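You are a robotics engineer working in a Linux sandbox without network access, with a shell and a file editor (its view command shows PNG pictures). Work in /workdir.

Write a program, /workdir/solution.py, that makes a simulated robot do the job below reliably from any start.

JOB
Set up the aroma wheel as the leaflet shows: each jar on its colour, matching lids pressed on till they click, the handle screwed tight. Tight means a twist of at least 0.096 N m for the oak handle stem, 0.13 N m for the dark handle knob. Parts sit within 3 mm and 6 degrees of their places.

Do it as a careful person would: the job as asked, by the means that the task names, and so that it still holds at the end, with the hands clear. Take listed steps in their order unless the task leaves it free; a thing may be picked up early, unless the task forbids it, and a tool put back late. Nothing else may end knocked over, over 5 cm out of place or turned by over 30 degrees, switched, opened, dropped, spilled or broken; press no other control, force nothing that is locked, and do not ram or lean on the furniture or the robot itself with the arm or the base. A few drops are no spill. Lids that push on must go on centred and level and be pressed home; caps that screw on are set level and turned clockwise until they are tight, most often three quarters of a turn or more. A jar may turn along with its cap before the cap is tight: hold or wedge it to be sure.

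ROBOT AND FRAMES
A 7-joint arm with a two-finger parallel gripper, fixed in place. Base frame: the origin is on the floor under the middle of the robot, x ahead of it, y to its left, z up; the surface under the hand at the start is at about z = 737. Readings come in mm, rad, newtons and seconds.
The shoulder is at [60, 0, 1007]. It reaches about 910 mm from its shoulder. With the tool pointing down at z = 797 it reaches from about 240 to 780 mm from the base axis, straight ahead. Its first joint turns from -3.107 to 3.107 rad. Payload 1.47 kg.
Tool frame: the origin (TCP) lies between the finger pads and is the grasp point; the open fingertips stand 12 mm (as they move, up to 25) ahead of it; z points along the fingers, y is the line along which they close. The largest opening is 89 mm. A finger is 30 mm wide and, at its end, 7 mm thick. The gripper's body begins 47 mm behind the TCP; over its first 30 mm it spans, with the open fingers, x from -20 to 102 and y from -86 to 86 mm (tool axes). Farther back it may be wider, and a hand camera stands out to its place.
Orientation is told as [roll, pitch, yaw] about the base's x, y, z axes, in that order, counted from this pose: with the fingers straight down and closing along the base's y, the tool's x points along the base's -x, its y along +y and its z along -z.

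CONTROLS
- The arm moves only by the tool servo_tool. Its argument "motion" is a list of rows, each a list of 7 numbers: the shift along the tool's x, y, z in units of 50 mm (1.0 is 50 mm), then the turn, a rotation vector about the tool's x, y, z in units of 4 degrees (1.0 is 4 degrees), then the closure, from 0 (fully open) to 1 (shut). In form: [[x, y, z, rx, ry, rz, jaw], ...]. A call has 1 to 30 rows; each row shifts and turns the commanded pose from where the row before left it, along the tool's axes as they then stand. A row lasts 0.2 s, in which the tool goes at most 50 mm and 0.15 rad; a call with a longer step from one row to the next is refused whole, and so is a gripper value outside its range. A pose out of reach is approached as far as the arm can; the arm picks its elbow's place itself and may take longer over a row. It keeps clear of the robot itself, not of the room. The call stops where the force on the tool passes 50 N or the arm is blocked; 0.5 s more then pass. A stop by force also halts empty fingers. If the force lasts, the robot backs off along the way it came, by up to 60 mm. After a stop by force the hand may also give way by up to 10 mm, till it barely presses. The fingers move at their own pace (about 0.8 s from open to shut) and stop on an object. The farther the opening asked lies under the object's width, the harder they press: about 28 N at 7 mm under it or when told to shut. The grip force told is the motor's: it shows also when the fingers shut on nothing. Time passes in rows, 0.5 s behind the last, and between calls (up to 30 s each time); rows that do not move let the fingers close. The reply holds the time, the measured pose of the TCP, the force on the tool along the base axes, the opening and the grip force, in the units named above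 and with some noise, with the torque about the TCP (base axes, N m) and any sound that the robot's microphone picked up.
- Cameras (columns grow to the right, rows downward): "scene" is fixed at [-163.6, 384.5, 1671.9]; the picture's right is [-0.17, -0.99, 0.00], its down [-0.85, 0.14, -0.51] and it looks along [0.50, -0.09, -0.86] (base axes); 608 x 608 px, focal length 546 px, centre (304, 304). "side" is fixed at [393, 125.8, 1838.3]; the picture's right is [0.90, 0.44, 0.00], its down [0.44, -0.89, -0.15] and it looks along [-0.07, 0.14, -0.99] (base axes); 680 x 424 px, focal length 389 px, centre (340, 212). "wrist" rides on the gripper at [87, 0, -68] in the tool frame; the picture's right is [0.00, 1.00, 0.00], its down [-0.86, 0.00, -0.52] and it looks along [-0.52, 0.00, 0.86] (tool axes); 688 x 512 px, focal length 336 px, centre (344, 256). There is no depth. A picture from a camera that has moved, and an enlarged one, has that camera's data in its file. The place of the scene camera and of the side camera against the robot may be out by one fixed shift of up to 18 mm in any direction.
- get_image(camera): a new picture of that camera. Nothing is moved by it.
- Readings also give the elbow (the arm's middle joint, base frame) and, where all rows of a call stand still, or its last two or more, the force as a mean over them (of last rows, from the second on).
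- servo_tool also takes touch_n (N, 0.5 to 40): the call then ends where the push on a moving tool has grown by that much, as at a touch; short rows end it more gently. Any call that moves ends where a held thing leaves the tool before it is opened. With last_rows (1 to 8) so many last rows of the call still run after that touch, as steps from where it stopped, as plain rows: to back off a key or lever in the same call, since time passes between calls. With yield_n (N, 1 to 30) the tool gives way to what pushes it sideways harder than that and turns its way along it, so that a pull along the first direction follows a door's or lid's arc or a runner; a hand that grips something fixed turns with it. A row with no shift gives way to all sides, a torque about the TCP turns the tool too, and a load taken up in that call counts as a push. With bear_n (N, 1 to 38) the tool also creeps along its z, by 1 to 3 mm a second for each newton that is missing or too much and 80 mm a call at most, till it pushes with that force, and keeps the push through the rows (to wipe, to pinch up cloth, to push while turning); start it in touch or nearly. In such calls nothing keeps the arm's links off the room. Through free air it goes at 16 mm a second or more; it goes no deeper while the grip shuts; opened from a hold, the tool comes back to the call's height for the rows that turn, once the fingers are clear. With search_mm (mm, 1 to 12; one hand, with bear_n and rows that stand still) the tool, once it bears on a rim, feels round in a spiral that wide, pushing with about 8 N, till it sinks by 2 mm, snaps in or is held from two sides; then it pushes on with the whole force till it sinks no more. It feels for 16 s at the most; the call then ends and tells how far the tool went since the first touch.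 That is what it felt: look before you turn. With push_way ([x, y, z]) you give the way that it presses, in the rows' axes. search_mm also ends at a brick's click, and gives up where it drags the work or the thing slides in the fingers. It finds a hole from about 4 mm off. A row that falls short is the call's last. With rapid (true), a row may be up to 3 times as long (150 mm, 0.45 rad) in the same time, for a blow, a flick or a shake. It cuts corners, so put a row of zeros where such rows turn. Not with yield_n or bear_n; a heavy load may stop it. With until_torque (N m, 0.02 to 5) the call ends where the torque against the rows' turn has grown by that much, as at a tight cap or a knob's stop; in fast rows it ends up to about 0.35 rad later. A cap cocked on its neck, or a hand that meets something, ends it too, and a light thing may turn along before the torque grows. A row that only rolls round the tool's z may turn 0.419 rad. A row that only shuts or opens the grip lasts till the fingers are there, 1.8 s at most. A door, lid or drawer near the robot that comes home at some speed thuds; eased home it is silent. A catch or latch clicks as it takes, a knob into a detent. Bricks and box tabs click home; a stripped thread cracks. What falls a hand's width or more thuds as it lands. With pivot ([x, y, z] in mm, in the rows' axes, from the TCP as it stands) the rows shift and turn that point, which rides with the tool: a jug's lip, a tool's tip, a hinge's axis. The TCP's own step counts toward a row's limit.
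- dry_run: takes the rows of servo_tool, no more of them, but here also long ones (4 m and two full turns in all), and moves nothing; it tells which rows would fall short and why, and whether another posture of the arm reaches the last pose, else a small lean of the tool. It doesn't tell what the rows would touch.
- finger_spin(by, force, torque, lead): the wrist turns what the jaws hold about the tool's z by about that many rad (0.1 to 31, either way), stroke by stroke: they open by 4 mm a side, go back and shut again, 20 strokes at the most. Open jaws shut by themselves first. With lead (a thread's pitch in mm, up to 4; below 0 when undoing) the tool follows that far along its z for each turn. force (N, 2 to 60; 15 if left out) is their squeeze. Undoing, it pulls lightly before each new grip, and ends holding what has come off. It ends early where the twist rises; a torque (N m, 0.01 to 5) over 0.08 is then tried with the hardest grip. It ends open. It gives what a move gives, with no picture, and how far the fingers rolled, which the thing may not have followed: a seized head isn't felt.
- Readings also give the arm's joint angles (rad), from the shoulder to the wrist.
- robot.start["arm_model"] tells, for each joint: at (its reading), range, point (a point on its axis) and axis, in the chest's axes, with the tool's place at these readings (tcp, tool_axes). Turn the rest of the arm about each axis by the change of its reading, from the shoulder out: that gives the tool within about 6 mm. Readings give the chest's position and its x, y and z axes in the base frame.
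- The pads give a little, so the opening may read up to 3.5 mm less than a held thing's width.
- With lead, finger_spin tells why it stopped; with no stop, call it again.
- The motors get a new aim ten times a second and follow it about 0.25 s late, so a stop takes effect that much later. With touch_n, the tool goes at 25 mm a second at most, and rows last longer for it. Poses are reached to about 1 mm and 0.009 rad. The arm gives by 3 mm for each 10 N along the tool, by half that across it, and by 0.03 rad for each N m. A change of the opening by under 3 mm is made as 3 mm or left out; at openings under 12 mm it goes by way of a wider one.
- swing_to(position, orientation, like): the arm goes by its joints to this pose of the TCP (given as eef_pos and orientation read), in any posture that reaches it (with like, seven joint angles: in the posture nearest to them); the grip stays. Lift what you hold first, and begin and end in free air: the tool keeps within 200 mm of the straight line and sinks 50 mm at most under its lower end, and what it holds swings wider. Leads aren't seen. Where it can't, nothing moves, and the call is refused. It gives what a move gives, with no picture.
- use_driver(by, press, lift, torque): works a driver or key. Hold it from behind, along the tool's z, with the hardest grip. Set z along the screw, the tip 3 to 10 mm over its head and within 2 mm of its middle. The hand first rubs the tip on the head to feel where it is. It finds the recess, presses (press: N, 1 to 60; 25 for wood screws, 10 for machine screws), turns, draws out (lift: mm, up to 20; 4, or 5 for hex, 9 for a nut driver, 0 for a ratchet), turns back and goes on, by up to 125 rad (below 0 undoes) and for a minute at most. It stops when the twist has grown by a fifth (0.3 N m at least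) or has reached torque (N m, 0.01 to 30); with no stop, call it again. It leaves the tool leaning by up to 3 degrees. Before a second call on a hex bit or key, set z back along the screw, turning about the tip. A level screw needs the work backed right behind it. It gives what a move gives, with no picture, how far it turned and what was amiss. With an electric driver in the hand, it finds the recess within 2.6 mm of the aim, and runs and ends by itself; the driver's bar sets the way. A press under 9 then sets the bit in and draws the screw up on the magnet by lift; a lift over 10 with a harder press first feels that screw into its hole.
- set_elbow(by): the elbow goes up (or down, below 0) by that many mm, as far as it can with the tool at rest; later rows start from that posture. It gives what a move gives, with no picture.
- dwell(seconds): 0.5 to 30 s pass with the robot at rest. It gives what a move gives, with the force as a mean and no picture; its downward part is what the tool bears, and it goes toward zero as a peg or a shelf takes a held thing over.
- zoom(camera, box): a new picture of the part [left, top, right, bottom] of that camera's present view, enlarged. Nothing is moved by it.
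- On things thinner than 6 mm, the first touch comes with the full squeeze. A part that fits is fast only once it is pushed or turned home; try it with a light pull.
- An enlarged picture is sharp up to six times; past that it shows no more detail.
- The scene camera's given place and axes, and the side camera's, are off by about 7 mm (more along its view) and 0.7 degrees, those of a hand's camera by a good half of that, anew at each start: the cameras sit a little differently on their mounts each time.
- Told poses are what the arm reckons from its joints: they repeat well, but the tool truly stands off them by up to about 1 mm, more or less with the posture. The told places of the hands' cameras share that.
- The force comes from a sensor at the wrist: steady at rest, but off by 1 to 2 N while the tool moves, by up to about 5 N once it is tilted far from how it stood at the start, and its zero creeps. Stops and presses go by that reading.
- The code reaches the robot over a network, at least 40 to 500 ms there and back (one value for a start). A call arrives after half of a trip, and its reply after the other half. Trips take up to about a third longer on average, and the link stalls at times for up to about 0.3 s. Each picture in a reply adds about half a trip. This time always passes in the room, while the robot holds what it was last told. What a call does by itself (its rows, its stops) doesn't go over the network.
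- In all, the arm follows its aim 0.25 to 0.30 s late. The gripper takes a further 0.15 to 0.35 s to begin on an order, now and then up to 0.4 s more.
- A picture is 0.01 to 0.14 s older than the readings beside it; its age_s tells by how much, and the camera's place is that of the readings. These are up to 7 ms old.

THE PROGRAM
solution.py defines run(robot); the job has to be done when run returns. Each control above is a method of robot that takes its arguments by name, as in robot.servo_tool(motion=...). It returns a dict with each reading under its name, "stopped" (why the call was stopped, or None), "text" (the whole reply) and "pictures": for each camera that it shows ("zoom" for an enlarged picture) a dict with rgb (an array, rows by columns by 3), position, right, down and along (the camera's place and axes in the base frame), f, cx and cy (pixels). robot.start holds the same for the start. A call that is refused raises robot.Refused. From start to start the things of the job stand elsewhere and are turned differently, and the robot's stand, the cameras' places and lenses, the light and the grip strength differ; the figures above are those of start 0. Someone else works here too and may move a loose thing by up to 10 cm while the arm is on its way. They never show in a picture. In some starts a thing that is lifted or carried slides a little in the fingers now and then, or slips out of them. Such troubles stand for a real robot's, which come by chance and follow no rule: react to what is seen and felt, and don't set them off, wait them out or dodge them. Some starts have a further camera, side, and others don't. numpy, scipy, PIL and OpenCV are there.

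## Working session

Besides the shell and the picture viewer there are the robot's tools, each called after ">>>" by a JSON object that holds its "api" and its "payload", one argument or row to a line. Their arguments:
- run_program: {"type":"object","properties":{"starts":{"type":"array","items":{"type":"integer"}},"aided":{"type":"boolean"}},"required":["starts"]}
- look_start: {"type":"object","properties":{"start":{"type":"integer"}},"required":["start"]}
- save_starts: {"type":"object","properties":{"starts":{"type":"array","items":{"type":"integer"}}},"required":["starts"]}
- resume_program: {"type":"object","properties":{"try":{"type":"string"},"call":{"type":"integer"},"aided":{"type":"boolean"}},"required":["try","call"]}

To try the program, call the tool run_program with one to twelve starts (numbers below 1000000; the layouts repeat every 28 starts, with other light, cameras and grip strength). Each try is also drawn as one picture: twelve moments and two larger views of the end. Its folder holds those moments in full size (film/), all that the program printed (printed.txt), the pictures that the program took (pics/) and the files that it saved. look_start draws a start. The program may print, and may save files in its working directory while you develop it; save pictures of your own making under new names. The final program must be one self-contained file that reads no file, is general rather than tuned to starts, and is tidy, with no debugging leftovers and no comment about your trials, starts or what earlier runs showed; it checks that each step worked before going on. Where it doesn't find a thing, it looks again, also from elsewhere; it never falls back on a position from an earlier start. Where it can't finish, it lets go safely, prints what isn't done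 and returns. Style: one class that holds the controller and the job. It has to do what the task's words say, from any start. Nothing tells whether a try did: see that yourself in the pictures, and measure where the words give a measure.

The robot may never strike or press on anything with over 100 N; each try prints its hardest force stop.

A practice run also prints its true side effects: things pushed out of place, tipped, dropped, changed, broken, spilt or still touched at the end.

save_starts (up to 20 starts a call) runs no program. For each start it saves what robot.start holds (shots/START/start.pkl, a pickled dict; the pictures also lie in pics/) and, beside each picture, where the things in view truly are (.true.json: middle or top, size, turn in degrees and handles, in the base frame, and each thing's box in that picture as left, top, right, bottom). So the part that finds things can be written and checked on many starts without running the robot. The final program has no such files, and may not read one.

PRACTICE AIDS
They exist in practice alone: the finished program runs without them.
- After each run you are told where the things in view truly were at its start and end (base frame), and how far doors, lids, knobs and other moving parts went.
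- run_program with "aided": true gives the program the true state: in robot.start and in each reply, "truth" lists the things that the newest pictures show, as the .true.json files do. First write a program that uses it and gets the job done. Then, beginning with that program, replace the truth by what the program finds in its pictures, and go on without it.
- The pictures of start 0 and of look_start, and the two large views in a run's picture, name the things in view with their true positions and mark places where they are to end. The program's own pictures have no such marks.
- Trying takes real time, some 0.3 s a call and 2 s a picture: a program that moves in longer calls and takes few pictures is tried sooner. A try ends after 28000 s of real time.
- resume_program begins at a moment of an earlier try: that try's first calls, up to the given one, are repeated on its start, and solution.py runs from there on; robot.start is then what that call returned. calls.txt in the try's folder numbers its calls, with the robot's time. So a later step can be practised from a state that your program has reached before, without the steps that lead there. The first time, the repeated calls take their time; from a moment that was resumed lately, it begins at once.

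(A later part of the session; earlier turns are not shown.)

>>> {"api": "run_program", "payload": {
  "starts": [56,57,58,59,60,61,62,63],
  "aided": true
}}

```text
start 56: the program ran to its end; ended at 2479 s after 1135 calls; force stops 0; side effects: aroma violet lid on the floor; picture: runs/017_start56/film.png
truly, at the start (base frame, mm): aroma wheel middle [431.0, 365.0, 768.0], turned 135.0 degrees; lemon aroma jar middle [181.0, 499.0, 775.0], turned -86.0 degrees; apple aroma jar middle [224.0, 301.0, 775.0], turned 18.0 degrees; peach aroma jar middle [297.0, 646.0, 775.0], turned -41.0 degrees; rose aroma jar middle [247.0, 403.0, 775.0], turned -154.0 degrees; cherry aroma jar middle [373.0, 639.0, 775.0], turned -143.0 degrees; plum aroma jar middle [110.0, 470.0, 775.0], turned -163.0 degrees; violet aroma jar middle [229.0, 594.0, 775.0], turned -106.0 degrees; vanilla aroma jar middle [131.0, 403.0, 775.0], turned -17.0 degrees; brass collar middle [607.0, 64.0, 754.0], turned 146.0 degrees; yellow jar lid middle [555.0, 224.0, 758.0], turned 142.0 degrees; green jar lid middle [366.0, 181.0, 758.0], turned 69.0 degrees; orange jar lid middle [509.0, 85.0, 758.0], turned -52.0 degrees; pink jar lid middle [552.0, 128.0, 758.0], turned 112.0 degrees; red jar lid middle [693.0, 305.0, 758.0], turned 51.0 degrees; purple jar lid middle [764.0, 284.0, 758.0], turned 114.0 degrees
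truly, at the end (base frame, mm): aroma wheel middle [522.0, 381.0, 768.0], turned 135.0 degrees; lemon aroma jar middle [550.0, 448.0, 794.0], turned -95.0 degrees; apple aroma jar middle [495.0, 447.0, 794.0], turned 18.0 degrees; peach aroma jar middle [456.0, 408.0, 794.0], turned 45.0 degrees; rose aroma jar middle [457.0, 353.0, 794.0], turned -24.0 degrees; cherry aroma jar middle [495.0, 314.0, 794.0], turned 42.0 degrees; plum aroma jar middle [551.0, 315.0, 794.0], turned 47.0 degrees; violet aroma jar middle [589.0, 353.0, 794.0], turned 164.0 degrees; vanilla aroma jar middle [588.0, 408.0, 794.0], turned -75.0 degrees; brass collar middle [522.0, 380.0, 852.0], turned 176.0 degrees; yellow jar lid middle [550.0, 448.0, 819.0], turned 144.0 degrees; green jar lid middle [495.0, 447.0, 819.0], turned 152.0 degrees; orange jar lid middle [620.0, 44.0, 767.0], turned -15.0 degrees; pink jar lid middle [457.0, 353.0, 819.0], turned -65.0 degrees; red jar lid middle [493.0, 351.0, 781.0], turned -113.0 degrees; purple jar lid middle [551.0, 315.0, 819.0], turned 25.0 degrees
206 brass collar stopped in row 5: the held thing left the tool
284  the fingers missed the dark knob
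304  the fingers missed the dark knob
404  Giving up: the dark knob is nowhere to be seen
480  the fingers missed the orange jar
578  Giving up: the orange jar is nowhere to be seen
586 green jar stopped in row 15: the held thing left the tool
993  Giving up: the blue lid is nowhere to be seen
1052  there is no room to take the red lid
1065  there is no room to take the red lid
1079  there is no room to take the red lid
1092  there is no room to take the red lid
1106  there is no room to take the red lid
1119  there is no room to take the red lid
1133  there is no room to take the red lid
1135  missing ['dark knob', 'orange jar', 'orange lid', 'blue lid', 'red lid']
1135  real s 2318

start 57: the program ran to its end; ended at 1156 s after 629 calls; force stops 0; side effects: none; picture: runs/017_start57/film.png
truly, at the start (base frame, mm): aroma wheel middle [335.0, 366.0, 767.0], turned -55.0 degrees; lemon aroma jar middle [381.0, 647.0, 773.0], turned -141.0 degrees; apple aroma jar middle [405.0, 708.0, 773.0], turned -106.0 degrees; peach aroma jar middle [160.0, 309.0, 773.0], turned -43.0 degrees; rose aroma jar middle [285.0, 772.0, 773.0], turned 91.0 degrees; cherry aroma jar middle [236.0, 549.0, 773.0], turned -29.0 degrees; plum aroma jar middle [165.0, 488.0, 773.0], turned 130.0 degrees; violet aroma jar middle [295.0, 614.0, 773.0], turned 120.0 degrees; vanilla aroma jar middle [114.0, 576.0, 773.0], turned 119.0 degrees; brass collar middle [602.0, 206.0, 753.0], turned -177.0 degrees; yellow jar lid middle [431.0, 63.0, 756.0], turned -97.0 degrees; green jar lid middle [583.0, 99.0, 756.0], turned -138.0 degrees; orange jar lid middle [719.0, 276.0, 756.0], turned 140.0 degrees; pink jar lid middle [539.0, 276.0, 756.0], turned 149.0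 degrees; red jar lid middle [613.0, 21.0, 756.0], turned 148.0 degrees; purple jar lid middle [488.0, 126.0, 756.0], turned 75.0 degrees
truly, at the end (base frame, mm): aroma wheel middle [336.0, 365.0, 767.0], turned -55.0 degrees; lemon aroma jar middle [298.0, 304.0, 792.0], turned 53.0 degrees; apple aroma jar middle [352.0, 295.0, 792.0], turned 121.0 degrees; peach aroma jar middle [397.0, 327.0, 792.0], turned -148.0 degrees; rose aroma jar middle [406.0, 380.0, 792.0], turned 48.0 degrees; cherry aroma jar middle [374.0, 426.0, 792.0], turned -44.0 degrees; plum aroma jar middle [320.0, 434.0, 792.0], turned 155.0 degrees; violet aroma jar middle [276.0, 403.0, 792.0], turned -162.0 degrees; vanilla aroma jar middle [266.0, 349.0, 792.0], turned -133.0 degrees; brass collar middle [370.0, 362.0, 789.0], turned -43.0 degrees; yellow jar lid middle [298.0, 304.0, 818.0], turned 151.0 degrees; green jar lid middle [352.0, 295.0, 818.0], turned 133.0 degrees; orange jar lid middle [397.0, 327.0, 818.0], turned 84.0 degrees; pink jar lid middle [406.0, 380.0, 818.0], turned 131.0 degrees; red jar lid middle [374.0, 426.0, 818.0], turned -159.0 degrees; purple jar lid middle [320.0, 434.0, 818.0], turned 162.0 degrees
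117  the fingers missed the brass collar
141 brass collar stopped in row 4: the held thing left the tool
154  there is no room to take the brass collar
167  there is no room to take the brass collar
182  there is no room to take the brass collar
197  there is no room to take the brass collar
210  there is no room to take the brass collar
629  missing ['brass collar', 'dark knob']
629  real s 1257

start 58: the program ran to its end; ended at 2342 s after 1023 calls; force stops 0; side effects: aroma stem on the floor; picture: runs/017_start58/film.png
truly, at the start (base frame, mm): aroma wheel middle [431.0, 341.0, 760.0], turned 52.0 degrees; lemon aroma jar middle [227.0, 552.0, 767.0], turned 54.0 degrees; apple aroma jar middle [70.0, 461.0, 767.0], turned -62.0 degrees; peach aroma jar middle [239.0, 389.0, 767.0], turned 162.0 degrees; rose aroma jar middle [182.0, 462.0, 767.0], turned 172.0 degrees; cherry aroma jar middle [324.0, 180.0, 767.0], turned -168.0 degrees; plum aroma jar middle [256.0, 490.0, 767.0], turned 99.0 degrees; violet aroma jar middle [209.0, 310.0, 767.0], turned -160.0 degrees; vanilla aroma jar middle [453.0, 544.0, 767.0], turned -3.0 degrees; brass collar middle [724.0, 99.0, 746.0], turned -54.0 degrees; yellow jar lid middle [449.0, 112.0, 750.0], turned 14.0 degrees; green jar lid middle [509.0, 90.0, 750.0], turned -55.0 degrees; orange jar lid middle [642.0, 398.0, 750.0], turned -74.0 degrees; pink jar lid middle [586.0, 223.0, 750.0], turned -170.0 degrees; red jar lid middle [609.0, -63.0, 750.0], turned 20.0 degrees; purple jar lid middle [594.0, 71.0, 750.0], turned 55.0 degrees
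truly, at the end (base frame, mm): aroma wheel middle [431.0, 341.0, 760.0], turned 52.0 degrees; lemon aroma jar middle [501.0, 322.0, 786.0], turned -31.0 degrees; apple aroma jar middle [494.0, 376.0, 786.0], turned -121.0 degrees; peach aroma jar middle [450.0, 409.0, 786.0], turned 171.0 degrees; rose aroma jar middle [396.0, 404.0, 786.0], turned -144.0 degrees; cherry aroma jar middle [362.0, 360.0, 786.0], turned -39.0 degrees; plum aroma jar middle [392.0, 541.0, 767.0], turned 86.0 degrees; violet aroma jar middle [412.0, 272.0, 786.0], turned 30.0 degrees; vanilla aroma jar middle [467.0, 278.0, 786.0], turned -115.0 degrees; brass collar middle [724.0, 99.0, 746.0], turned -54.0 degrees; yellow jar lid middle [501.0, 322.0, 811.0], turned -17.0 degrees; green jar lid middle [494.0, 376.0, 811.0], turned -39.0 degrees; orange jar lid middle [450.0, 409.0, 811.0], turned -1.0 degrees; pink jar lid middle [396.0, 404.0, 811.0], turned -73.0 degrees; red jar lid middle [362.0, 360.0, 811.0], turned -170.0 degrees; purple jar lid middle [594.0, 71.0, 750.0], turned 55.0 degrees
88  there is no room to take the oak stem
102  there is no room to take the oak stem
117  there is no room to take the oak stem
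130  there is no room to take the oak stem
144  there is no room to take the oak stem
159  there is no room to take the oak stem
172  there is no room to take the oak stem
326 purple jar the purple jar did not go into its place
360 purple jar the purple jar did not go into its place
394 purple jar the purple jar did not go into its place
428 purple jar the purple jar did not go into its place
462 purple jar the purple jar did not go into its place
496 purple jar the purple jar did not go into its place
530 purple jar the purple jar did not go into its place
564 purple jar the purple jar did not go into its place
598 red jar the red jar did not go into its place
634 red jar the red jar did not go into its place
668 red jar the red jar did not go into its place
820  there is no room to take the white lid
833  there is no room to take the white lid
847  there is no room to take the white lid
860  there is no room to take the white lid
874  there is no room to take the white lid
889  there is no room to take the white lid
902  there is no room to take the white lid
1023  missing ['oak stem', 'brass collar', 'dark knob', 'purple jar', 'white lid', 'purple lid']
1023  real s 2425

start 59: the program ran to its end; ended at 2475 s after 1310 calls; force stops 0; side effects: none; picture: runs/017_start59/film.png
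truly, at the start (base frame, mm): aroma wheel middle [377.0, 416.0, 764.0], turned -36.0 degrees; lemon aroma jar middle [206.0, 478.0, 771.0], turned 59.0 degrees; apple aroma jar middle [171.0, 570.0, 771.0], turned -91.0 degrees; peach aroma jar middle [43.0, 425.0, 771.0], turned 176.0 degrees; rose aroma jar middle [269.0, 281.0, 771.0], turned -66.0 degrees; cherry aroma jar middle [168.0, 355.0, 771.0], turned -22.0 degrees; plum aroma jar middle [264.0, 559.0, 771.0], turned -119.0 degrees; violet aroma jar middle [198.0, 671.0, 771.0], turned 80.0 degrees; vanilla aroma jar middle [59.0, 635.0, 771.0], turned 28.0 degrees; brass collar middle [527.0, 308.0, 750.0], turned -81.0 degrees; yellow jar lid middle [641.0, 152.0, 754.0], turned -60.0 degrees; green jar lid middle [770.0, 245.0, 754.0], turned 32.0 degrees; orange jar lid middle [467.0, 238.0, 754.0], turned 14.0 degrees; pink jar lid middle [631.0, 358.0, 754.0], turned -108.0 degrees; red jar lid middle [488.0, 124.0, 754.0], turned 115.0 degrees; purple jar lid middle [413.0, 193.0, 754.0], turned 18.0 degrees
truly, at the end (base frame, mm): aroma wheel middle [373.0, 409.0, 764.0], turned -36.0 degrees; lemon aroma jar middle [355.0, 339.0, 790.0], turned -77.0 degrees; apple aroma jar middle [411.0, 349.0, 790.0], turned 113.0 degrees; peach aroma jar middle [443.0, 393.0, 790.0], turned 70.0 degrees; rose aroma jar middle [442.0, 440.0, 789.0], turned -110.0 degrees; cherry aroma jar middle [632.0, 352.0, 762.0], turned 87.0 degrees; plum aroma jar middle [335.0, 471.0, 790.0], turned -67.0 degrees; violet aroma jar middle [303.0, 426.0, 790.0], turned 167.0 degrees; vanilla aroma jar middle [312.0, 372.0, 790.0], turned 147.0 degrees; brass collar middle [372.0, 409.0, 848.0], turned 35.0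 degrees; yellow jar lid middle [355.0, 339.0, 815.0], turned -179.0 degrees; green jar lid middle [411.0, 349.0, 815.0], turned -46.0 degrees; orange jar lid middle [443.0, 393.0, 815.0], turned 166.0 degrees; pink jar lid middle [460.0, 426.0, 800.0], turned -122.0 degrees; red jar lid middle [573.0, 368.0, 754.0], turned 57.0 degrees; purple jar lid middle [335.0, 471.0, 815.0], turned 112.0 degrees
384  there is no room to take the green jar
397  there is no room to take the green jar
966 red lid the red lid did not go into its place
1119 red lid the red lid did not go into its place
1149 red lid the red lid did not go into its place
1179 red lid the red lid did not go into its place
1209 red lid the red lid did not go into its place
1239 red lid the red lid did not go into its place
1270 red lid the red lid did not go into its place
1300 red lid the red lid did not go into its place
1310  missing ['red lid']
1310  real s 2494

start 60: the program ran to its end; ended at 3510 s after 1495 calls; force stops 0; side effects: none; picture: runs/017_start60/film.png
truly, at the start (base frame, mm): aroma wheel middle [478.0, 287.0, 756.0], turned -49.0 degrees; lemon aroma jar middle [202.0, 449.0, 763.0], turned -1.0 degrees; apple aroma jar middle [309.0, 356.0, 763.0], turned -156.0 degrees; peach aroma jar middle [363.0, 624.0, 763.0], turned -135.0 degrees; rose aroma jar middle [296.0, 572.0, 763.0], turned 98.0 degrees; cherry aroma jar middle [418.0, 101.0, 763.0], turned -18.0 degrees; plum aroma jar middle [471.0, 495.0, 763.0], turned -120.0 degrees; violet aroma jar middle [345.0, 446.0, 763.0], turned 161.0 degrees; vanilla aroma jar middle [191.0, 526.0, 763.0], turned 62.0 degrees; brass collar middle [640.0, 25.0, 742.0], turned 48.0 degrees; yellow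 jar lid middle [537.0, -10.0, 746.0], turned 45.0 degrees; green jar lid middle [837.0, 231.0, 746.0], turned 167.0 degrees; orange jar lid middle [790.0, 176.0, 746.0], turned -166.0 degrees; pink jar lid middle [709.0, 218.0, 746.0], turned 53.0 degrees; red jar lid middle [634.0, 218.0, 746.0], turned 51.0 degrees; purple jar lid middle [596.0, -86.0, 746.0], turned -91.0 degrees
truly, at the end (base frame, mm): aroma wheel middle [470.0, 275.0, 756.0], turned -49.0 degrees; lemon aroma jar middle [438.0, 211.0, 782.0], turned 170.0 degrees; apple aroma jar middle [493.0, 196.0, 782.0], turned 76.0 degrees; peach aroma jar middle [535.0, 243.0, 782.0], turned -27.0 degrees; rose aroma jar middle [539.0, 298.0, 782.0], turned 47.0 degrees; cherry aroma jar middle [503.0, 339.0, 782.0], turned 133.0 degrees; plum aroma jar middle [448.0, 344.0, 782.0], turned -63.0 degrees; violet aroma jar middle [406.0, 308.0, 782.0], turned -175.0 degrees; vanilla aroma jar middle [390.0, 250.0, 783.0], turned 150.0 degrees; brass collar middle [469.0, 275.0, 840.0], turned 69.0 degrees; yellow jar lid middle [438.0, 211.0, 807.0], turned -71.0 degrees; green jar lid middle [837.0, 231.0, 746.0], turned 167.0 degrees; orange jar lid middle [535.0, 243.0, 807.0], turned 154.0 degrees; pink jar lid middle [539.0, 298.0, 807.0], turned 53.0 degrees; red jar lid middle [503.0, 339.0, 807.0], turned 94.0 degrees; purple jar lid middle [448.0, 344.0, 807.0], turned 165.0 degrees
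98 oak stem stopped in row 6: the held thing left the tool
504  Giving up: the green jar is nowhere to be seen
674 white jar the white jar did not go into its place
799  the fingers did not get round the white jar
929  the fingers did not get round the white jar
1060  the fingers did not get round the white jar
1074  the box must be [left, top, right, bottom]
1076  the box must be [left, top, right, bottom]
1078  the box must be [left, top, right, bottom]
1380 purple lid stopped in row 10: the held thing left the tool
1428 purple lid stopped in row 7: the held thing left the tool
1492  missing ['green jar', 'white jar', 'green lid', 'white lid']
1492  real s 3160

start 61: the program ran to its end; ended at 3437 s after 2000 calls; force stops 0; side effects: none; picture: runs/017_start61/film.png
truly, at the start (base frame, mm): aroma wheel middle [400.0, 468.0, 752.0], turned 51.0 degrees; lemon aroma jar middle [265.0, 568.0, 758.0], turned 56.0 degrees; apple aroma jar middle [228.0, 651.0, 758.0], turned -51.0 degrees; peach aroma jar middle [297.0, 613.0, 758.0], turned 9.0 degrees; rose aroma jar middle [192.0, 556.0, 758.0], turned 113.0 degrees; cherry aroma jar middle [60.0, 549.0, 758.0], turned 115.0 degrees; plum aroma jar middle [188.0, 397.0, 758.0], turned -73.0 degrees; violet aroma jar middle [238.0, 812.0, 758.0], turned -153.0 degrees; vanilla aroma jar middle [130.0, 432.0, 758.0], turned -59.0 degrees; brass collar middle [437.0, 215.0, 738.0], turned 38.0 degrees; yellow jar lid middle [641.0, 304.0, 741.0], turned 116.0 degrees; green jar lid middle [542.0, 382.0, 741.0], turned 179.0 degrees; orange jar lid middle [328.0, 323.0, 741.0], turned -138.0 degrees; pink jar lid middle [393.0, 265.0, 741.0], turned -154.0 degrees; red jar lid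 middle [606.0, 60.0, 741.0], turned 108.0 degrees; purple jar lid middle [614.0, 235.0, 741.0], turned -87.0 degrees
truly, at the end (base frame, mm): aroma wheel middle [400.0, 468.0, 752.0], turned 51.0 degrees; lemon aroma jar middle [470.0, 448.0, 777.0], turned -24.0 degrees; apple aroma jar middle [345.0, 295.0, 749.0], turned -109.0 degrees; peach aroma jar middle [421.0, 536.0, 777.0], turned 13.0 degrees; rose aroma jar middle [367.0, 532.0, 777.0], turned 154.0 degrees; cherry aroma jar middle [332.0, 489.0, 777.0], turned -172.0 degrees; plum aroma jar middle [337.0, 434.0, 777.0], turned 63.0 degrees; violet aroma jar middle [369.0, 401.0, 777.0], turned -10.0 degrees; vanilla aroma jar middle [579.0, 388.0, 758.0], turned -98.0 degrees; brass collar middle [437.0, 215.0, 738.0], turned 38.0 degrees; yellow jar lid middle [470.0, 448.0, 803.0], turned 76.0 degrees; green jar lid middle [429.0, 492.0, 765.0], turned -157.0 degrees; orange jar lid middle [421.0, 536.0, 803.0], turned -116.0 degrees; pink jar lid middle [367.0, 532.0, 803.0], turned -49.0 degrees; red jar lid middle [606.0, 60.0, 741.0], turned 108.0 degrees; purple jar lid middle [614.0, 235.0, 741.0], turned -87.0 degrees
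132 oak stem the oak stem did not go into its place
163 oak stem there is nothing between the fingers
315  the fingers did not get round the oak stem
455  the fingers did not get round the oak stem
595  the fingers did not get round the oak stem
734  the fingers did not get round the oak stem
874  the fingers did not get round the oak stem
951 yellow jar the yellow jar did not go into its place
985 yellow jar the yellow jar did not go into its place
1019 yellow jar the yellow jar did not go into its place
1053 yellow jar the yellow jar did not go into its place
1087 yellow jar the yellow jar did not go into its place
1121 yellow jar the yellow jar did not go into its place
1155 yellow jar the yellow jar did not go into its place
1212 white jar the white jar did not go into its place
1246 white jar the white jar did not go into its place
1280 white jar the white jar did not go into its place
1314 white jar the white jar did not go into its place
1348 white jar the white jar did not go into its place
1382 white jar the white jar did not go into its place
1416 white jar the white jar did not go into its place
1450 white jar the white jar did not go into its place
1606  there is no room to take the green lid
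1620  there is no room to take the green lid
1633  there is no room to take the green lid
1647  there is no room to take the green lid
1660  there is no room to take the green lid
1674  there is no room to take the green lid
1687  there is no room to take the green lid
1822  the fingers missed the blue lid
1981  the blue lid did not go home
1990  the fingers missed the blue lid
2000  AssertionError: too long
2000  real s 3299

start 62: the program ran to its end; ended at 1488 s after 738 calls; force stops 0; side effects: none; picture: runs/017_start62/film.png
truly, at the start (base frame, mm): aroma wheel middle [423.0, 443.0, 756.0], turned -45.0 degrees; lemon aroma jar middle [74.0, 646.0, 763.0], turned 50.0 degrees; apple aroma jar middle [213.0, 572.0, 763.0], turned -65.0 degrees; peach aroma jar middle [241.0, 356.0, 763.0], turned -44.0 degrees; rose aroma jar middle [262.0, 665.0, 763.0], turned -67.0 degrees; cherry aroma jar middle [230.0, 746.0, 763.0], turned 166.0 degrees; plum aroma jar middle [274.0, 791.0, 763.0], turned -97.0 degrees; violet aroma jar middle [104.0, 581.0, 763.0], turned -25.0 degrees; vanilla aroma jar middle [168.0, 703.0, 763.0], turned -144.0 degrees; brass collar middle [476.0, 238.0, 742.0], turned -28.0 degrees; yellow jar lid middle [582.0, 204.0, 746.0], turned 87.0 degrees; green jar lid middle [613.0, 404.0, 746.0], turned 85.0 degrees; orange jar lid middle [546.0, 129.0, 746.0], turned -173.0 degrees; pink jar lid middle [554.0, 311.0, 746.0], turned 135.0 degrees; red jar lid middle [534.0, 593.0, 746.0], turned -127.0 degrees; purple jar lid middle [644.0, 101.0, 746.0], turned -70.0 degrees
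truly, at the end (base frame, mm): aroma wheel middle [413.0, 434.0, 756.0], turned -44.0 degrees; lemon aroma jar middle [386.0, 367.0, 782.0], turned -139.0 degrees; apple aroma jar middle [442.0, 368.0, 782.0], turned 156.0 degrees; peach aroma jar middle [481.0, 407.0, 782.0], turned -128.0 degrees; rose aroma jar middle [480.0, 462.0, 782.0], turned -117.0 degrees; cherry aroma jar middle [440.0, 501.0, 782.0], turned 157.0 degrees; plum aroma jar middle [385.0, 500.0, 782.0], turned -84.0 degrees; violet aroma jar middle [347.0, 461.0, 782.0], turned 45.0 degrees; vanilla aroma jar middle [348.0, 406.0, 782.0], turned -22.0 degrees; brass collar middle [414.0, 433.0, 840.0], turned 177.0 degrees; yellow jar lid middle [386.0, 367.0, 807.0], turned -41.0 degrees; green jar lid middle [442.0, 368.0, 807.0], turned -19.0 degrees; orange jar lid middle [481.0, 407.0, 807.0], turned 150.0 degrees; pink jar lid middle [480.0, 462.0, 807.0], turned 125.0 degrees; red jar lid middle [440.0, 501.0, 807.0], turned -111.0 degrees; purple jar lid middle [385.0, 500.0, 807.0], turned 56.0 degrees
288  Giving up: the dark knob is nowhere to be seen
663 purple lid stopped in row 11: the held thing left the tool
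738  missing ['dark knob']
738  real s 1556

start 63: the program ran to its end; ended at 1445 s after 625 calls; force stops 0; side effects: none; picture: runs/017_start63/film.png
truly, at the start (base frame, mm): aroma wheel middle [524.0, 86.0, 763.0], turned -84.0 degrees; lemon aroma jar middle [569.0, 247.0, 769.0], turned 24.0 degrees; apple aroma jar middle [605.0, 389.0, 769.0], turned -51.0 degrees; peach aroma jar middle [343.0, 68.0, 769.0], turned 170.0 degrees; rose aroma jar middle [386.0, 362.0, 769.0], turned -31.0 degrees; cherry aroma jar middle [391.0, 254.0, 769.0], turned -54.0 degrees; plum aroma jar middle [628.0, 307.0, 769.0], turned 46.0 degrees; violet aroma jar middle [538.0, 433.0, 769.0], turned 174.0 degrees; vanilla aroma jar middle [334.0, 422.0, 769.0], turned 151.0 degrees; brass collar middle [527.0, -186.0, 749.0], turned 31.0 degrees; yellow jar lid middle [453.0, -267.0, 752.0], turned 15.0 degrees; green jar lid middle [607.0, -145.0, 752.0], turned -116.0 degrees; orange jar lid middle [636.0, -325.0, 752.0], turned -34.0 degrees; pink jar lid middle [623.0, -241.0, 752.0], turned 126.0 degrees; red jar lid middle [369.0, -93.0, 752.0], turned -87.0 degrees; purple jar lid middle [412.0, -198.0, 752.0], turned 172.0 degrees
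truly, at the end (base frame, mm): aroma wheel middle [524.0, 86.0, 763.0], turned -84.0 degrees; lemon aroma jar middle [461.0, 52.0, 788.0], turned -149.0 degrees; apple aroma jar middle [503.0, 17.0, 788.0], turned 167.0 degrees; peach aroma jar middle [556.0, 14.0, 792.0], turned 92.0 degrees; rose aroma jar middle [593.0, 65.0, 788.0], turned -96.0 degrees; cherry aroma jar middle [588.0, 120.0, 788.0], turned -62.0 degrees; plum aroma jar middle [546.0, 155.0, 788.0], turned 90.0 degrees; violet aroma jar middle [490.0, 149.0, 788.0], turned -111.0 degrees; vanilla aroma jar middle [456.0, 107.0, 788.0], turned -104.0 degrees; brass collar middle [524.0, 86.0, 847.0], turned 56.0 degrees; yellow jar lid middle [461.0, 52.0, 814.0], turned -97.0 degrees; green jar lid middle [503.0, 17.0, 814.0], turned 151.0 degrees; orange jar lid middle [636.0, -325.0, 752.0], turned -34.0 degrees; pink jar lid middle [593.0, 65.0, 814.0], turned 132.0 degrees; red jar lid middle [588.0, 120.0, 814.0], turned -43.0 degrees; purple jar lid middle [546.0, 155.0, 814.0], turned -86.0 degrees
110  the fingers missed the dark knob
338  Giving up: the orange jar is nowhere to be seen
625  missing ['orange jar', 'orange lid']
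625  real s 1551
```

```bash
cd /workdir && wc -l dev/p*.py && cat dev/p0_head.py dev/p1_motion.py
```

```text
  229 dev/p0_head.py
  160 dev/p1_motion.py
  200 dev/p2_vision.py
  370 dev/p3_parts.py
  315 dev/p4_plan.py
  284 dev/p5_job.py
   22 dev/prof.py
   25 dev/prof2.py
 1605 total
"""Sets up the aroma wheel in the leaflet's order: stem, collar, knob, the jars, the lids.

Lengths are in mm, angles in rad, forces in N and torques in N m, in the robot's base frame.
"""
from contextlib import suppress
from functools import lru_cache
from itertools import product
from types import SimpleNamespace

import cv2
import numpy as np
from scipy.ndimage import maximum_filter1d, uniform_filter
from scipy.optimize import least_squares
from scipy.spatial import ConvexHull
from scipy.spatial.transform import Rotation

UP = np.array([0.0, 0.0, 1.0])

# The robot.
SHOULDER = np.array([60.0, 0.0, 1007.0])
NOMINAL_TABLE = 737.0
FULL_OPENING, NARROW_OPENING = 88.7, 14.0
UPPER_ARM, FOREARM, FOREARM_CRANK, WRIST_OFFSET, HAND_LENGTH = 297.7, 351.2, 0.2225, 76.0, 247.0
REST_JOINTS = (-0.17, 0.0, 1.95, 0.0, 1.36, 0.0)
MAX_STRETCH, ROLL_LIMIT, LINK_RADIUS = 638.0, 2.8, 70.0
MAST_BEARING = 1.93
CRUISE_HEIGHT, CRUISE_ROOM = 68.0, 17.0
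ARM_STIFFNESS = 1.7
CAMERA_PLACE = np.array([87.0, 0.0, -68.5])
CAMERA_AXIS = np.array([-0.517, 0.0, 0.856])

# The wheel. SECTORS runs anticlockwise from the wheel's zero direction.
SECTORS = ("orange", "pink", "red", "purple", "blue", "white", "yellow", "green")
LEAFLET_ORDER = ("pink", "orange", "green", "yellow", "white", "blue", "purple", "red")
WHEEL_RADIUS, WHEEL_HEIGHT, WHEEL_MAP_REACH = 118.0, 19.0, 124.0
PRINT_INNER, PRINT_OUTER = 35.8, 114.3
SEAT_CIRCLE, SEAT_RADIUS, SEAT_HEIGHT = 72.0, 20.0, 9.0
PAINT = {"orange": (190, 105, 40), "pink": (200, 125, 155), "red": (160, 35, 35), "purple": (85, 45, 125),
         "blue": (45, 85, 175), "white": (190, 190, 185), "yellow": (195, 165, 40), "green": (60, 135, 55)}

# The parts: convex pieces given as (radius, height) profiles round an axis that starts at the foot.
SHAPES = {
    "jar": (((15, 0), (16, 1.6), (16, 39), (15, 40.3)), ((11.7, 40.3), (11.7, 47.5), (10.3, 50))),
    "lid": (((16.4, 0), (17, 0.9), (17, 14), (16, 16)),),
    "collar": (((21.3, 0), (22, 0.9), (22, 7.4), (21, 9)),),
    "knob": (((14, 0), (16, 1.5), (16, 19.5), (14.5, 25.2), (11.3, 29), (6, 31.5)),),
    "stem": (((10.5, 0), (12.3, 1.5), (12.3, 74.7), (10.5, 75.7)), ((3.8, 75.7), (3.8, 95.3), (2.5, 97))),
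}
TOP_RINGS = {"jar": (10.3, 8.6), "lid": (16.0,), "collar": (21.0, 5.9), "knob": (), "stem": ()}

# Heights over a part's foot: of the fingertips when it stands, and of the grip when it lies.
GRIP_LEVELS = {"stem": 42.0, "collar": 1.0, "knob": 4.0, "jar": 20.0, "lid": 2.5}
LYING_GRIP_LEVELS = {"stem": 52.0, "collar": 4.5, "knob": 13.0, "jar": 26.0, "lid": 8.0}

# Where a part's foot ends (over the table; a lid's over its jar's foot), and from how far above that
# it starts to enter its place and has to be screwed or pressed.
HANDLE_LEVELS = {"stem": 22.3, "collar": 98.4, "knob": 107.4}
LID_LEVEL = 42.0
ENTRY_DEPTHS = {"stem": 15.0, "collar": 21.0, "knob": 12.0, "jar": 12.0, "lid": 8.0}
FASTENING_DEPTHS = {"stem": 6.2, "collar": 0.0, "knob": 7.5, "jar": 0.0, "lid": 1.5}
TIGHT = {"stem": 0.096, "knob": 0.13}
TIGHT_MARGIN, THREAD_PITCH, HARDEST_PRESS = 1.5, 1.25, 40.0

# The leaflet, an A3 sheet that leans back on its stand.
LEAFLET_WIDTH, LEAFLET_LENGTH, LEAFLET_SLOPE = 420.0, 300.0, np.radians(60)

# Colours, once a picture is balanced so that the table's wood has the colour WOOD:
# name -> (least and greatest hue in degrees, least and greatest saturation), counted from NEUTRAL.
WOOD = np.array([140, 128, 92], dtype=np.float32)
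NEUTRAL = np.array([-0.005, 0.035], dtype=np.float32)
HUES = {"pink": (-27, 42, 0.07, 0.225), "red": (14, 43, 0.21, 1), "orange": (43, 63, 0.22, 1),
        "yellow": (70, 100, 0.18, 1), "green": (108, 175, 0.09, 1), "blue": (-135, -86, 0.07, 1),
        "purple": (-86, -24, 0.07, 1), "brass": (60, 90, 0.18, 1), "oak": (45, 72, 0.07, 0.27)}


def wrap(angle):
    return (angle + np.pi) % (2 * np.pi) - np.pi


def unit(vector):
    return vector / np.maximum(np.linalg.norm(vector, axis=-1, keepdims=True), 1e-9)


def level(angle):
    """The horizontal unit vector(s) at that angle from the base's x."""
    return np.stack([np.cos(angle), np.sin(angle), np.zeros_like(angle, dtype=float)], axis=-1)


def bearing(vector):
    return np.arctan2(vector[1], vector[0])


def span(vector):
    """Horizontal length."""
    return np.linalg.norm(np.asarray(vector)[..., :2], axis=-1)


def turn(rotation_vector):
    return Rotation.from_rotvec(rotation_vector).as_matrix()


def turn_between(first, second):
    """The rotation vector that takes one unit vector to another by the shortest way."""
    axis = np.cross(first, second)
    return unit(axis) * np.arctan2(np.linalg.norm(axis), first @ second)


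def hand_axes(heading, lean=0.0):
    """Tool axes with the camera on the side `heading` and the fingers pointing toward that side by `lean`."""
    x = level(heading) * np.cos(lean) + UP * np.sin(lean)
    z = level(heading) * np.sin(lean) - UP * np.cos(lean)
    return np.column_stack([x, np.cross(z, x), z])


def radius_of(kind):
    return max(radius for radius, _ in SHAPES[kind][0])


def height_of(kind):
    return SHAPES[kind][-1][-1][1]


def breadth(kind, axis, direction):
    """How broad a part with that axis is along the direction."""
    return 2 * radius_of(kind) * np.linalg.norm(np.cross(axis, direction)) + height_of(kind) * abs(axis @ direction)


def middle_of(kind, foot, axis):
    return foot + axis * height_of(kind) / 2


def stands(axis):
    """Whether a part with that axis stands on one of its ends."""
    return abs(axis[2]) > 0.97


def across(axis, angles):
    """Unit vectors square to the axis, at these angles round it."""
    first = unit(np.cross(axis, [1.0, 0.0, 0.0] if abs(axis[2]) > 0.7 else UP))
    return np.cos(angles)[:, None] * first + np.sin(angles)[:, None] * np.cross(axis, first)


def tip_ahead(opening):
    """How far the fingertips, which swing on 55 mm links, stand ahead of the TCP."""
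    return np.sqrt(55.0 ** 2 - (35.5 - (FULL_OPENING - opening) / 2) ** 2) - 30.0


def hand_boxes(opening):
    """The hand as boxes (low corner, high corner) in the tool frame: finger parts first."""
    half, tip = opening / 2, tip_ahead(opening)
    finger = [((-16, half, tip - 40), (16, half + 7, tip)),
              ((-8, half + 7, tip - 40), (8, half + 14, tip - 8)),
              ((-15, half, -47), (15, half + 18, tip - 39)),
              ((-7, half + 18, -78), (7, 57 + opening / 3, tip - 53))]
    mirrored = [((low[0], -high[1], low[2]), (high[0], -low[1], high[2])) for low, high in finger]
    body = [((-27, -51, -85), (29, 51, -47)), ((-39, -51, -190), (39, 51, -85)),
            ((-57, -17, -120), (-30, 17, -81)), ((73, -16, -100), (108, 16, -64))]
    return np.array(finger + mirrored + body, dtype=float)


@lru_cache(maxsize=None)
def hand_points(opening):
    """Points all over the hand, in the tool frame."""
    clouds = []
    for index, (low, high) in enumerate(hand_boxes(opening)):
        pitch = 6 if index in (0, 1, 4, 5) else 13
        ticks = [np.linspace(a, b, int((b - a) / pitch) + 2) for a, b in zip(low, high)]
        cloud = np.stack(np.meshgrid(*ticks), axis=-1).reshape(-1, 3)
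        clouds.append(cloud[((cloud == low) | (cloud == high)).any(axis=1)])
    return np.vstack(clouds)


def posture(position, axes):
    """The arm's elbow-up posture for a tool pose: its wrist, forearm, last joint, and whether it is easy to take."""
    pointing = axes[:, 2]
    flange = position - pointing * HAND_LENGTH
    inward = offset = turn(turn_between(-UP, pointing)) @ -level(bearing(flange - SHOULDER))
    for _ in range(4):
        wrist = flange + offset * WRIST_OFFSET
        stretch = np.linalg.norm(wrist - SHOULDER)
        out = unit(wrist - SHOULDER)
        cosine = (FOREARM ** 2 + stretch ** 2 - UPPER_ARM ** 2) / (2 * FOREARM * stretch)
        dip = np.arccos(np.clip(cosine, -1, 1)) + FOREARM_CRANK
        forearm = out * np.cos(dip) - unit(UP - out * out[2]) * np.sin(dip)
        bend = pointing * (forearm @ pointing) - forearm
        offset = unit(bend)
    roll = np.arctan2(-offset @ axes[:, 1], -offset @ axes[:, 0])
    easy = 170 < stretch < MAX_STRETCH and abs(roll) < ROLL_LIMIT and bend @ inward > 0.15
    return SimpleNamespace(flange=flange, wrist=wrist, forearm=forearm, roll=roll, stretch=stretch, easy=easy)


def cylinder_distance(points, foot, axis, radius, height):
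    along = (points - foot) @ axis
    radial = np.sqrt(np.maximum(((points - foot) ** 2).sum(axis=-1) - along ** 2, 0)) - radius
    axial = np.abs(along - height / 2) - height / 2
    return np.hypot(np.maximum(radial, 0), np.maximum(axial, 0)) + np.minimum(np.maximum(radial, axial), 0)


def resting_axes(kind):
    """The axes that a part on the table can have: upright, lying and, where its outline tells so, upside down."""
    return [[UP], list(level(np.radians(np.arange(0, 360, 10))))] + [[-UP]] * (kind in ("jar", "knob"))


class AromaWheelJob:
    """The controller and the job."""

    def __init__(self, robot):
        self.robot = robot
        self.clicked = False
        self.read(robot.start)
        self.aim = (self.position, self.axes)
        self.closure = 0.0
        self.held = None
        self.camera_error = np.zeros(6)
        self.table = NOMINAL_TABLE
        self.hub = np.r_[self.position[:2], self.table]
        self.wheel_yaw = 0.0
        self.wood = self.chroma(WOOD)
        self.wheel_colours = {}
        self.leaflet = None
        self.work_area = None
        self.bounds = np.array([[0.0, 0.0, -np.inf]])
        self.hard_stops = 0
        self.wary = False
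        kinds = [("stem", "oak"), ("collar", "brass"), ("knob", "dark")]
        kinds += [(kind, colour) for kind in ("jar", "lid") for colour in LEAFLET_ORDER]
        self.parts = [SimpleNamespace(name=f"{colour} {kind}", kind=kind, colour=colour, foot=None, axis=UP,
                                      fitted=False) for kind, colour in kinds]

    # ------------------------------------------------------------------ moving

    def read(self, reply):
        """Takes in a reply's readings. Tells why the call was stopped, if it was."""
        self.reply = reply
        self.position = np.array(reply["eef_pos"], dtype=float)
        self.axes = Rotation.from_euler("xyz", reply["orientation"]).as_matrix() @ np.diag([-1.0, 1.0, -1.0])
        self.opening = reply["width"]
        self.force = np.array(reply["contact_force"], dtype=float)
        self.clicked |= any(sound in str(reply.get("heard")) for sound in ("snap", "click"))
        return reply.get("stopped")

    def follow(self, poses, **options):
        """Sends the tool through the poses, one row each. Tells why it was stopped, if it was."""
        for first in range(0, len(poses), 30):
            rows = []
            for position, axes in poses[first:first + 30]:
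                shift = self.aim[1].T @ (position - self.aim[0]) / 50
                spin = Rotation.from_matrix(self.aim[1].T @ axes).as_rotvec(degrees=True) / 4
                rows.append(np.r_[shift, spin, self.closure].tolist())
                self.aim = (position, axes)
            stopped = self.read(self.robot.servo_tool(motion=rows, **options))
            if stopped:
                self.correct_aim(1.0)
                return stopped
        return None

    def correct_aim(self, share):
        """Rows count from the commanded pose, which is not told: keeps its estimate near the measured pose."""
        shift, spin = self.position - self.aim[0], Rotation.from_matrix(self.axes @ self.aim[1].T).as_rotvec()
        if np.linalg.norm(shift) > 2 or np.linalg.norm(spin) > 0.02:
            share = 1.0
        self.aim = (self.aim[0] + shift * share, turn(spin * share) @ self.aim[1])

    @staticmethod
    def line(start, end, step):
        """Poses along the straight line between two poses."""
        spin = Rotation.from_matrix(end[1] @ start[1].T).as_rotvec()
        count = int(max(np.linalg.norm(end[0] - start[0]) / step, np.linalg.norm(spin) / 0.12)) + 1
        return [(start[0] + (end[0] - start[0]) * s, turn(spin * s) @ start[1])
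                for s in np.arange(1, count + 1) / count]

    def go_through(self, poses, share=0.3):
        """Follows the poses through free air; goes a little way back along them where the arm meets something."""
        course = [self.aim] + poses
        stopped = self.follow(poses)
        if stopped:
            nearest = np.argmin([np.linalg.norm(position - self.position) + 200 * np.linalg.norm(axes - self.axes)
                                 for position, axes in course])
            if "left the tool" not in stopped:
                self.hard_stops += "robot's body" not in stopped
                back = course[:max(1, nearest)][:-7:-1]
                self.follow(self.line(self.aim, back[0], 20) + back)
            elif self.held is None:
                stopped = self.follow(self.line(self.aim, course[nearest], 20) + course[nearest:])
        if stopped:
            raise RuntimeError(stopped)
        self.correct_aim(share)

    def move(self, position, axes, share=0.3):
        self.go_through(self.line(self.aim, (position, axes), 20) + [(position, axes)], share)

    def feel(self, position, axes, force, step=2.0):
        """Goes toward the pose till it gets there or meets that force. Tells whether it met it."""
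        start = self.aim[0]
        stopped = self.follow(self.line(self.aim, (position, axes), step), touch_n=force)
        if stopped and "as was asked" not in stopped:
            raise RuntimeError(stopped)
        if stopped:
            way = unit(position - start)
            self.aim = (start + way * (way @ (self.position - start)), axes)
        return bool(stopped)

    def rise(self, height):
        self.move(np.r_[self.aim[0][:2], self.position[2] + height], self.aim[1])

    @staticmethod
    def to_polar(position, axes):
        """A pose as bearing, radius and height about the first joint, the tool's lean (2) and the wrist's roll."""
        angle = bearing(position - SHOULDER)
        local = turn(-UP * angle) @ axes
        lean = turn_between(-UP, local[:, 2])
        roll = bearing(turn(-lean) @ local[:, 0])
        return np.array([angle, span(position - SHOULDER), position[2], lean[0], lean[1], roll])

    @staticmethod
    def from_polar(polar):
        angle, radius, height, lean_x, lean_y, roll = polar
        position = np.r_[SHOULDER[:2], height] + level(angle) * radius
        return position, turn(UP * angle) @ turn([lean_x, lean_y, 0.0]) @ hand_axes(roll)

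    def arc(self, start, end):
        """Poses round the robot's base between two poses; the wrist never rolls through its stop."""
        first, last = self.to_polar(*start), self.to_polar(*end)
        wrist = -self.reply["joint angles"][6]
        first[5] = wrist + wrap(first[5] - wrist)
        roll = posture(*end).roll
        if abs(last[5]) > 2:
            last[5] = roll + wrap(last[5] - roll)
        change = last - first
        length = np.linalg.norm([change[0] * max(first[1], last[1]), change[1], change[2]])
        leaning = max(np.linalg.norm(first[3:5]), np.linalg.norm(last[3:5]))
        spin = np.hypot(change[0] + change[5], np.linalg.norm(change[3:5])) + abs(change[0]) * leaning
        count = int(max(length / 40, spin / 0.115)) + 1
        return [self.from_polar(first + change * s) for s in np.arange(1, count + 1) / count]

    def travel(self, position, axes):
        """Goes up, across as low as the things on the table allow, and down to the pose."""
        goal = (position, axes)
        points = self.moving_points(max(self.opening, FULL_OPENING * (1 - self.closure)))
        course = [self.aim] + [self.off_the_walls(*pose) for pose in self.arc(self.aim, goal)]
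        heights = []
        for place, turned in course:
            cloud = place + points @ turned.T
            lift = max(0.0, self.table + CRUISE_HEIGHT - cloud[:, 2].min())
            while self.leaflet and self.room(cloud + UP * lift).min() < CRUISE_ROOM:
                lift += 10
            heights.append(place[2] + lift)
        course = [(np.r_[place[:2], height], turned)
                  for (place, turned), height in zip(course, maximum_filter1d(heights, 3))]
        corners = [self.aim] + course[:1] + course + course[-1:] + [goal]
        self.go_through([pose for leg in zip(corners, corners[1:]) for pose in self.line(*leg, 45)])
        if not self.is_at(goal):
            self.move(*goal)

    def arrive(self, position, axes):
        """Travels to a pose that has to be reached exactly."""
        self.travel(position, axes)
        if not self.is_at((position, axes)):
            raise RuntimeError("the arm did not get to where it was sent")

    def rest_pose(self):
        """A pose high over the table's near side, at about the hand's present bearing."""
        angle = min(bearing(self.position - SHOULDER), MAST_BEARING - 0.7)
        return self.off_the_walls(*self.from_polar([angle, 430, self.table + 330, 0, 0, 0]))

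    def straighten_arm(self):
        """Brings the elbow back into the arm's upright plane once it has wandered to one side."""
        if abs(self.reply["joint angles"][2]) > 0.45:
            position, axes = self.rest_pose()
            if self.position[2] < self.table + 200 or span(self.position - position) > 250:
                self.travel(position, axes)
            angle = float(bearing(position - SHOULDER))
            with suppress(self.robot.Refused):
                self.read(self.robot.swing_to(position=position.tolist(), orientation=[0.0, 0.0, wrap(angle + np.pi)],
                                              like=[angle, *REST_JOINTS]))
            self.correct_aim(1.0)

    def is_at(self, pose):
        return (np.linalg.norm(self.position - pose[0]) < 4
                and Rotation.from_matrix(self.axes.T @ pose[1]).magnitude() < 0.03)

    def ask_opening(self, opening):
        """Sets the opening that the fingers take during the next move."""
        self.closure = float(np.clip(1 - opening / FULL_OPENING, 0, 1))

    def grip(self, opening):
        self.ask_opening(opening)
        self.follow([self.aim])
```

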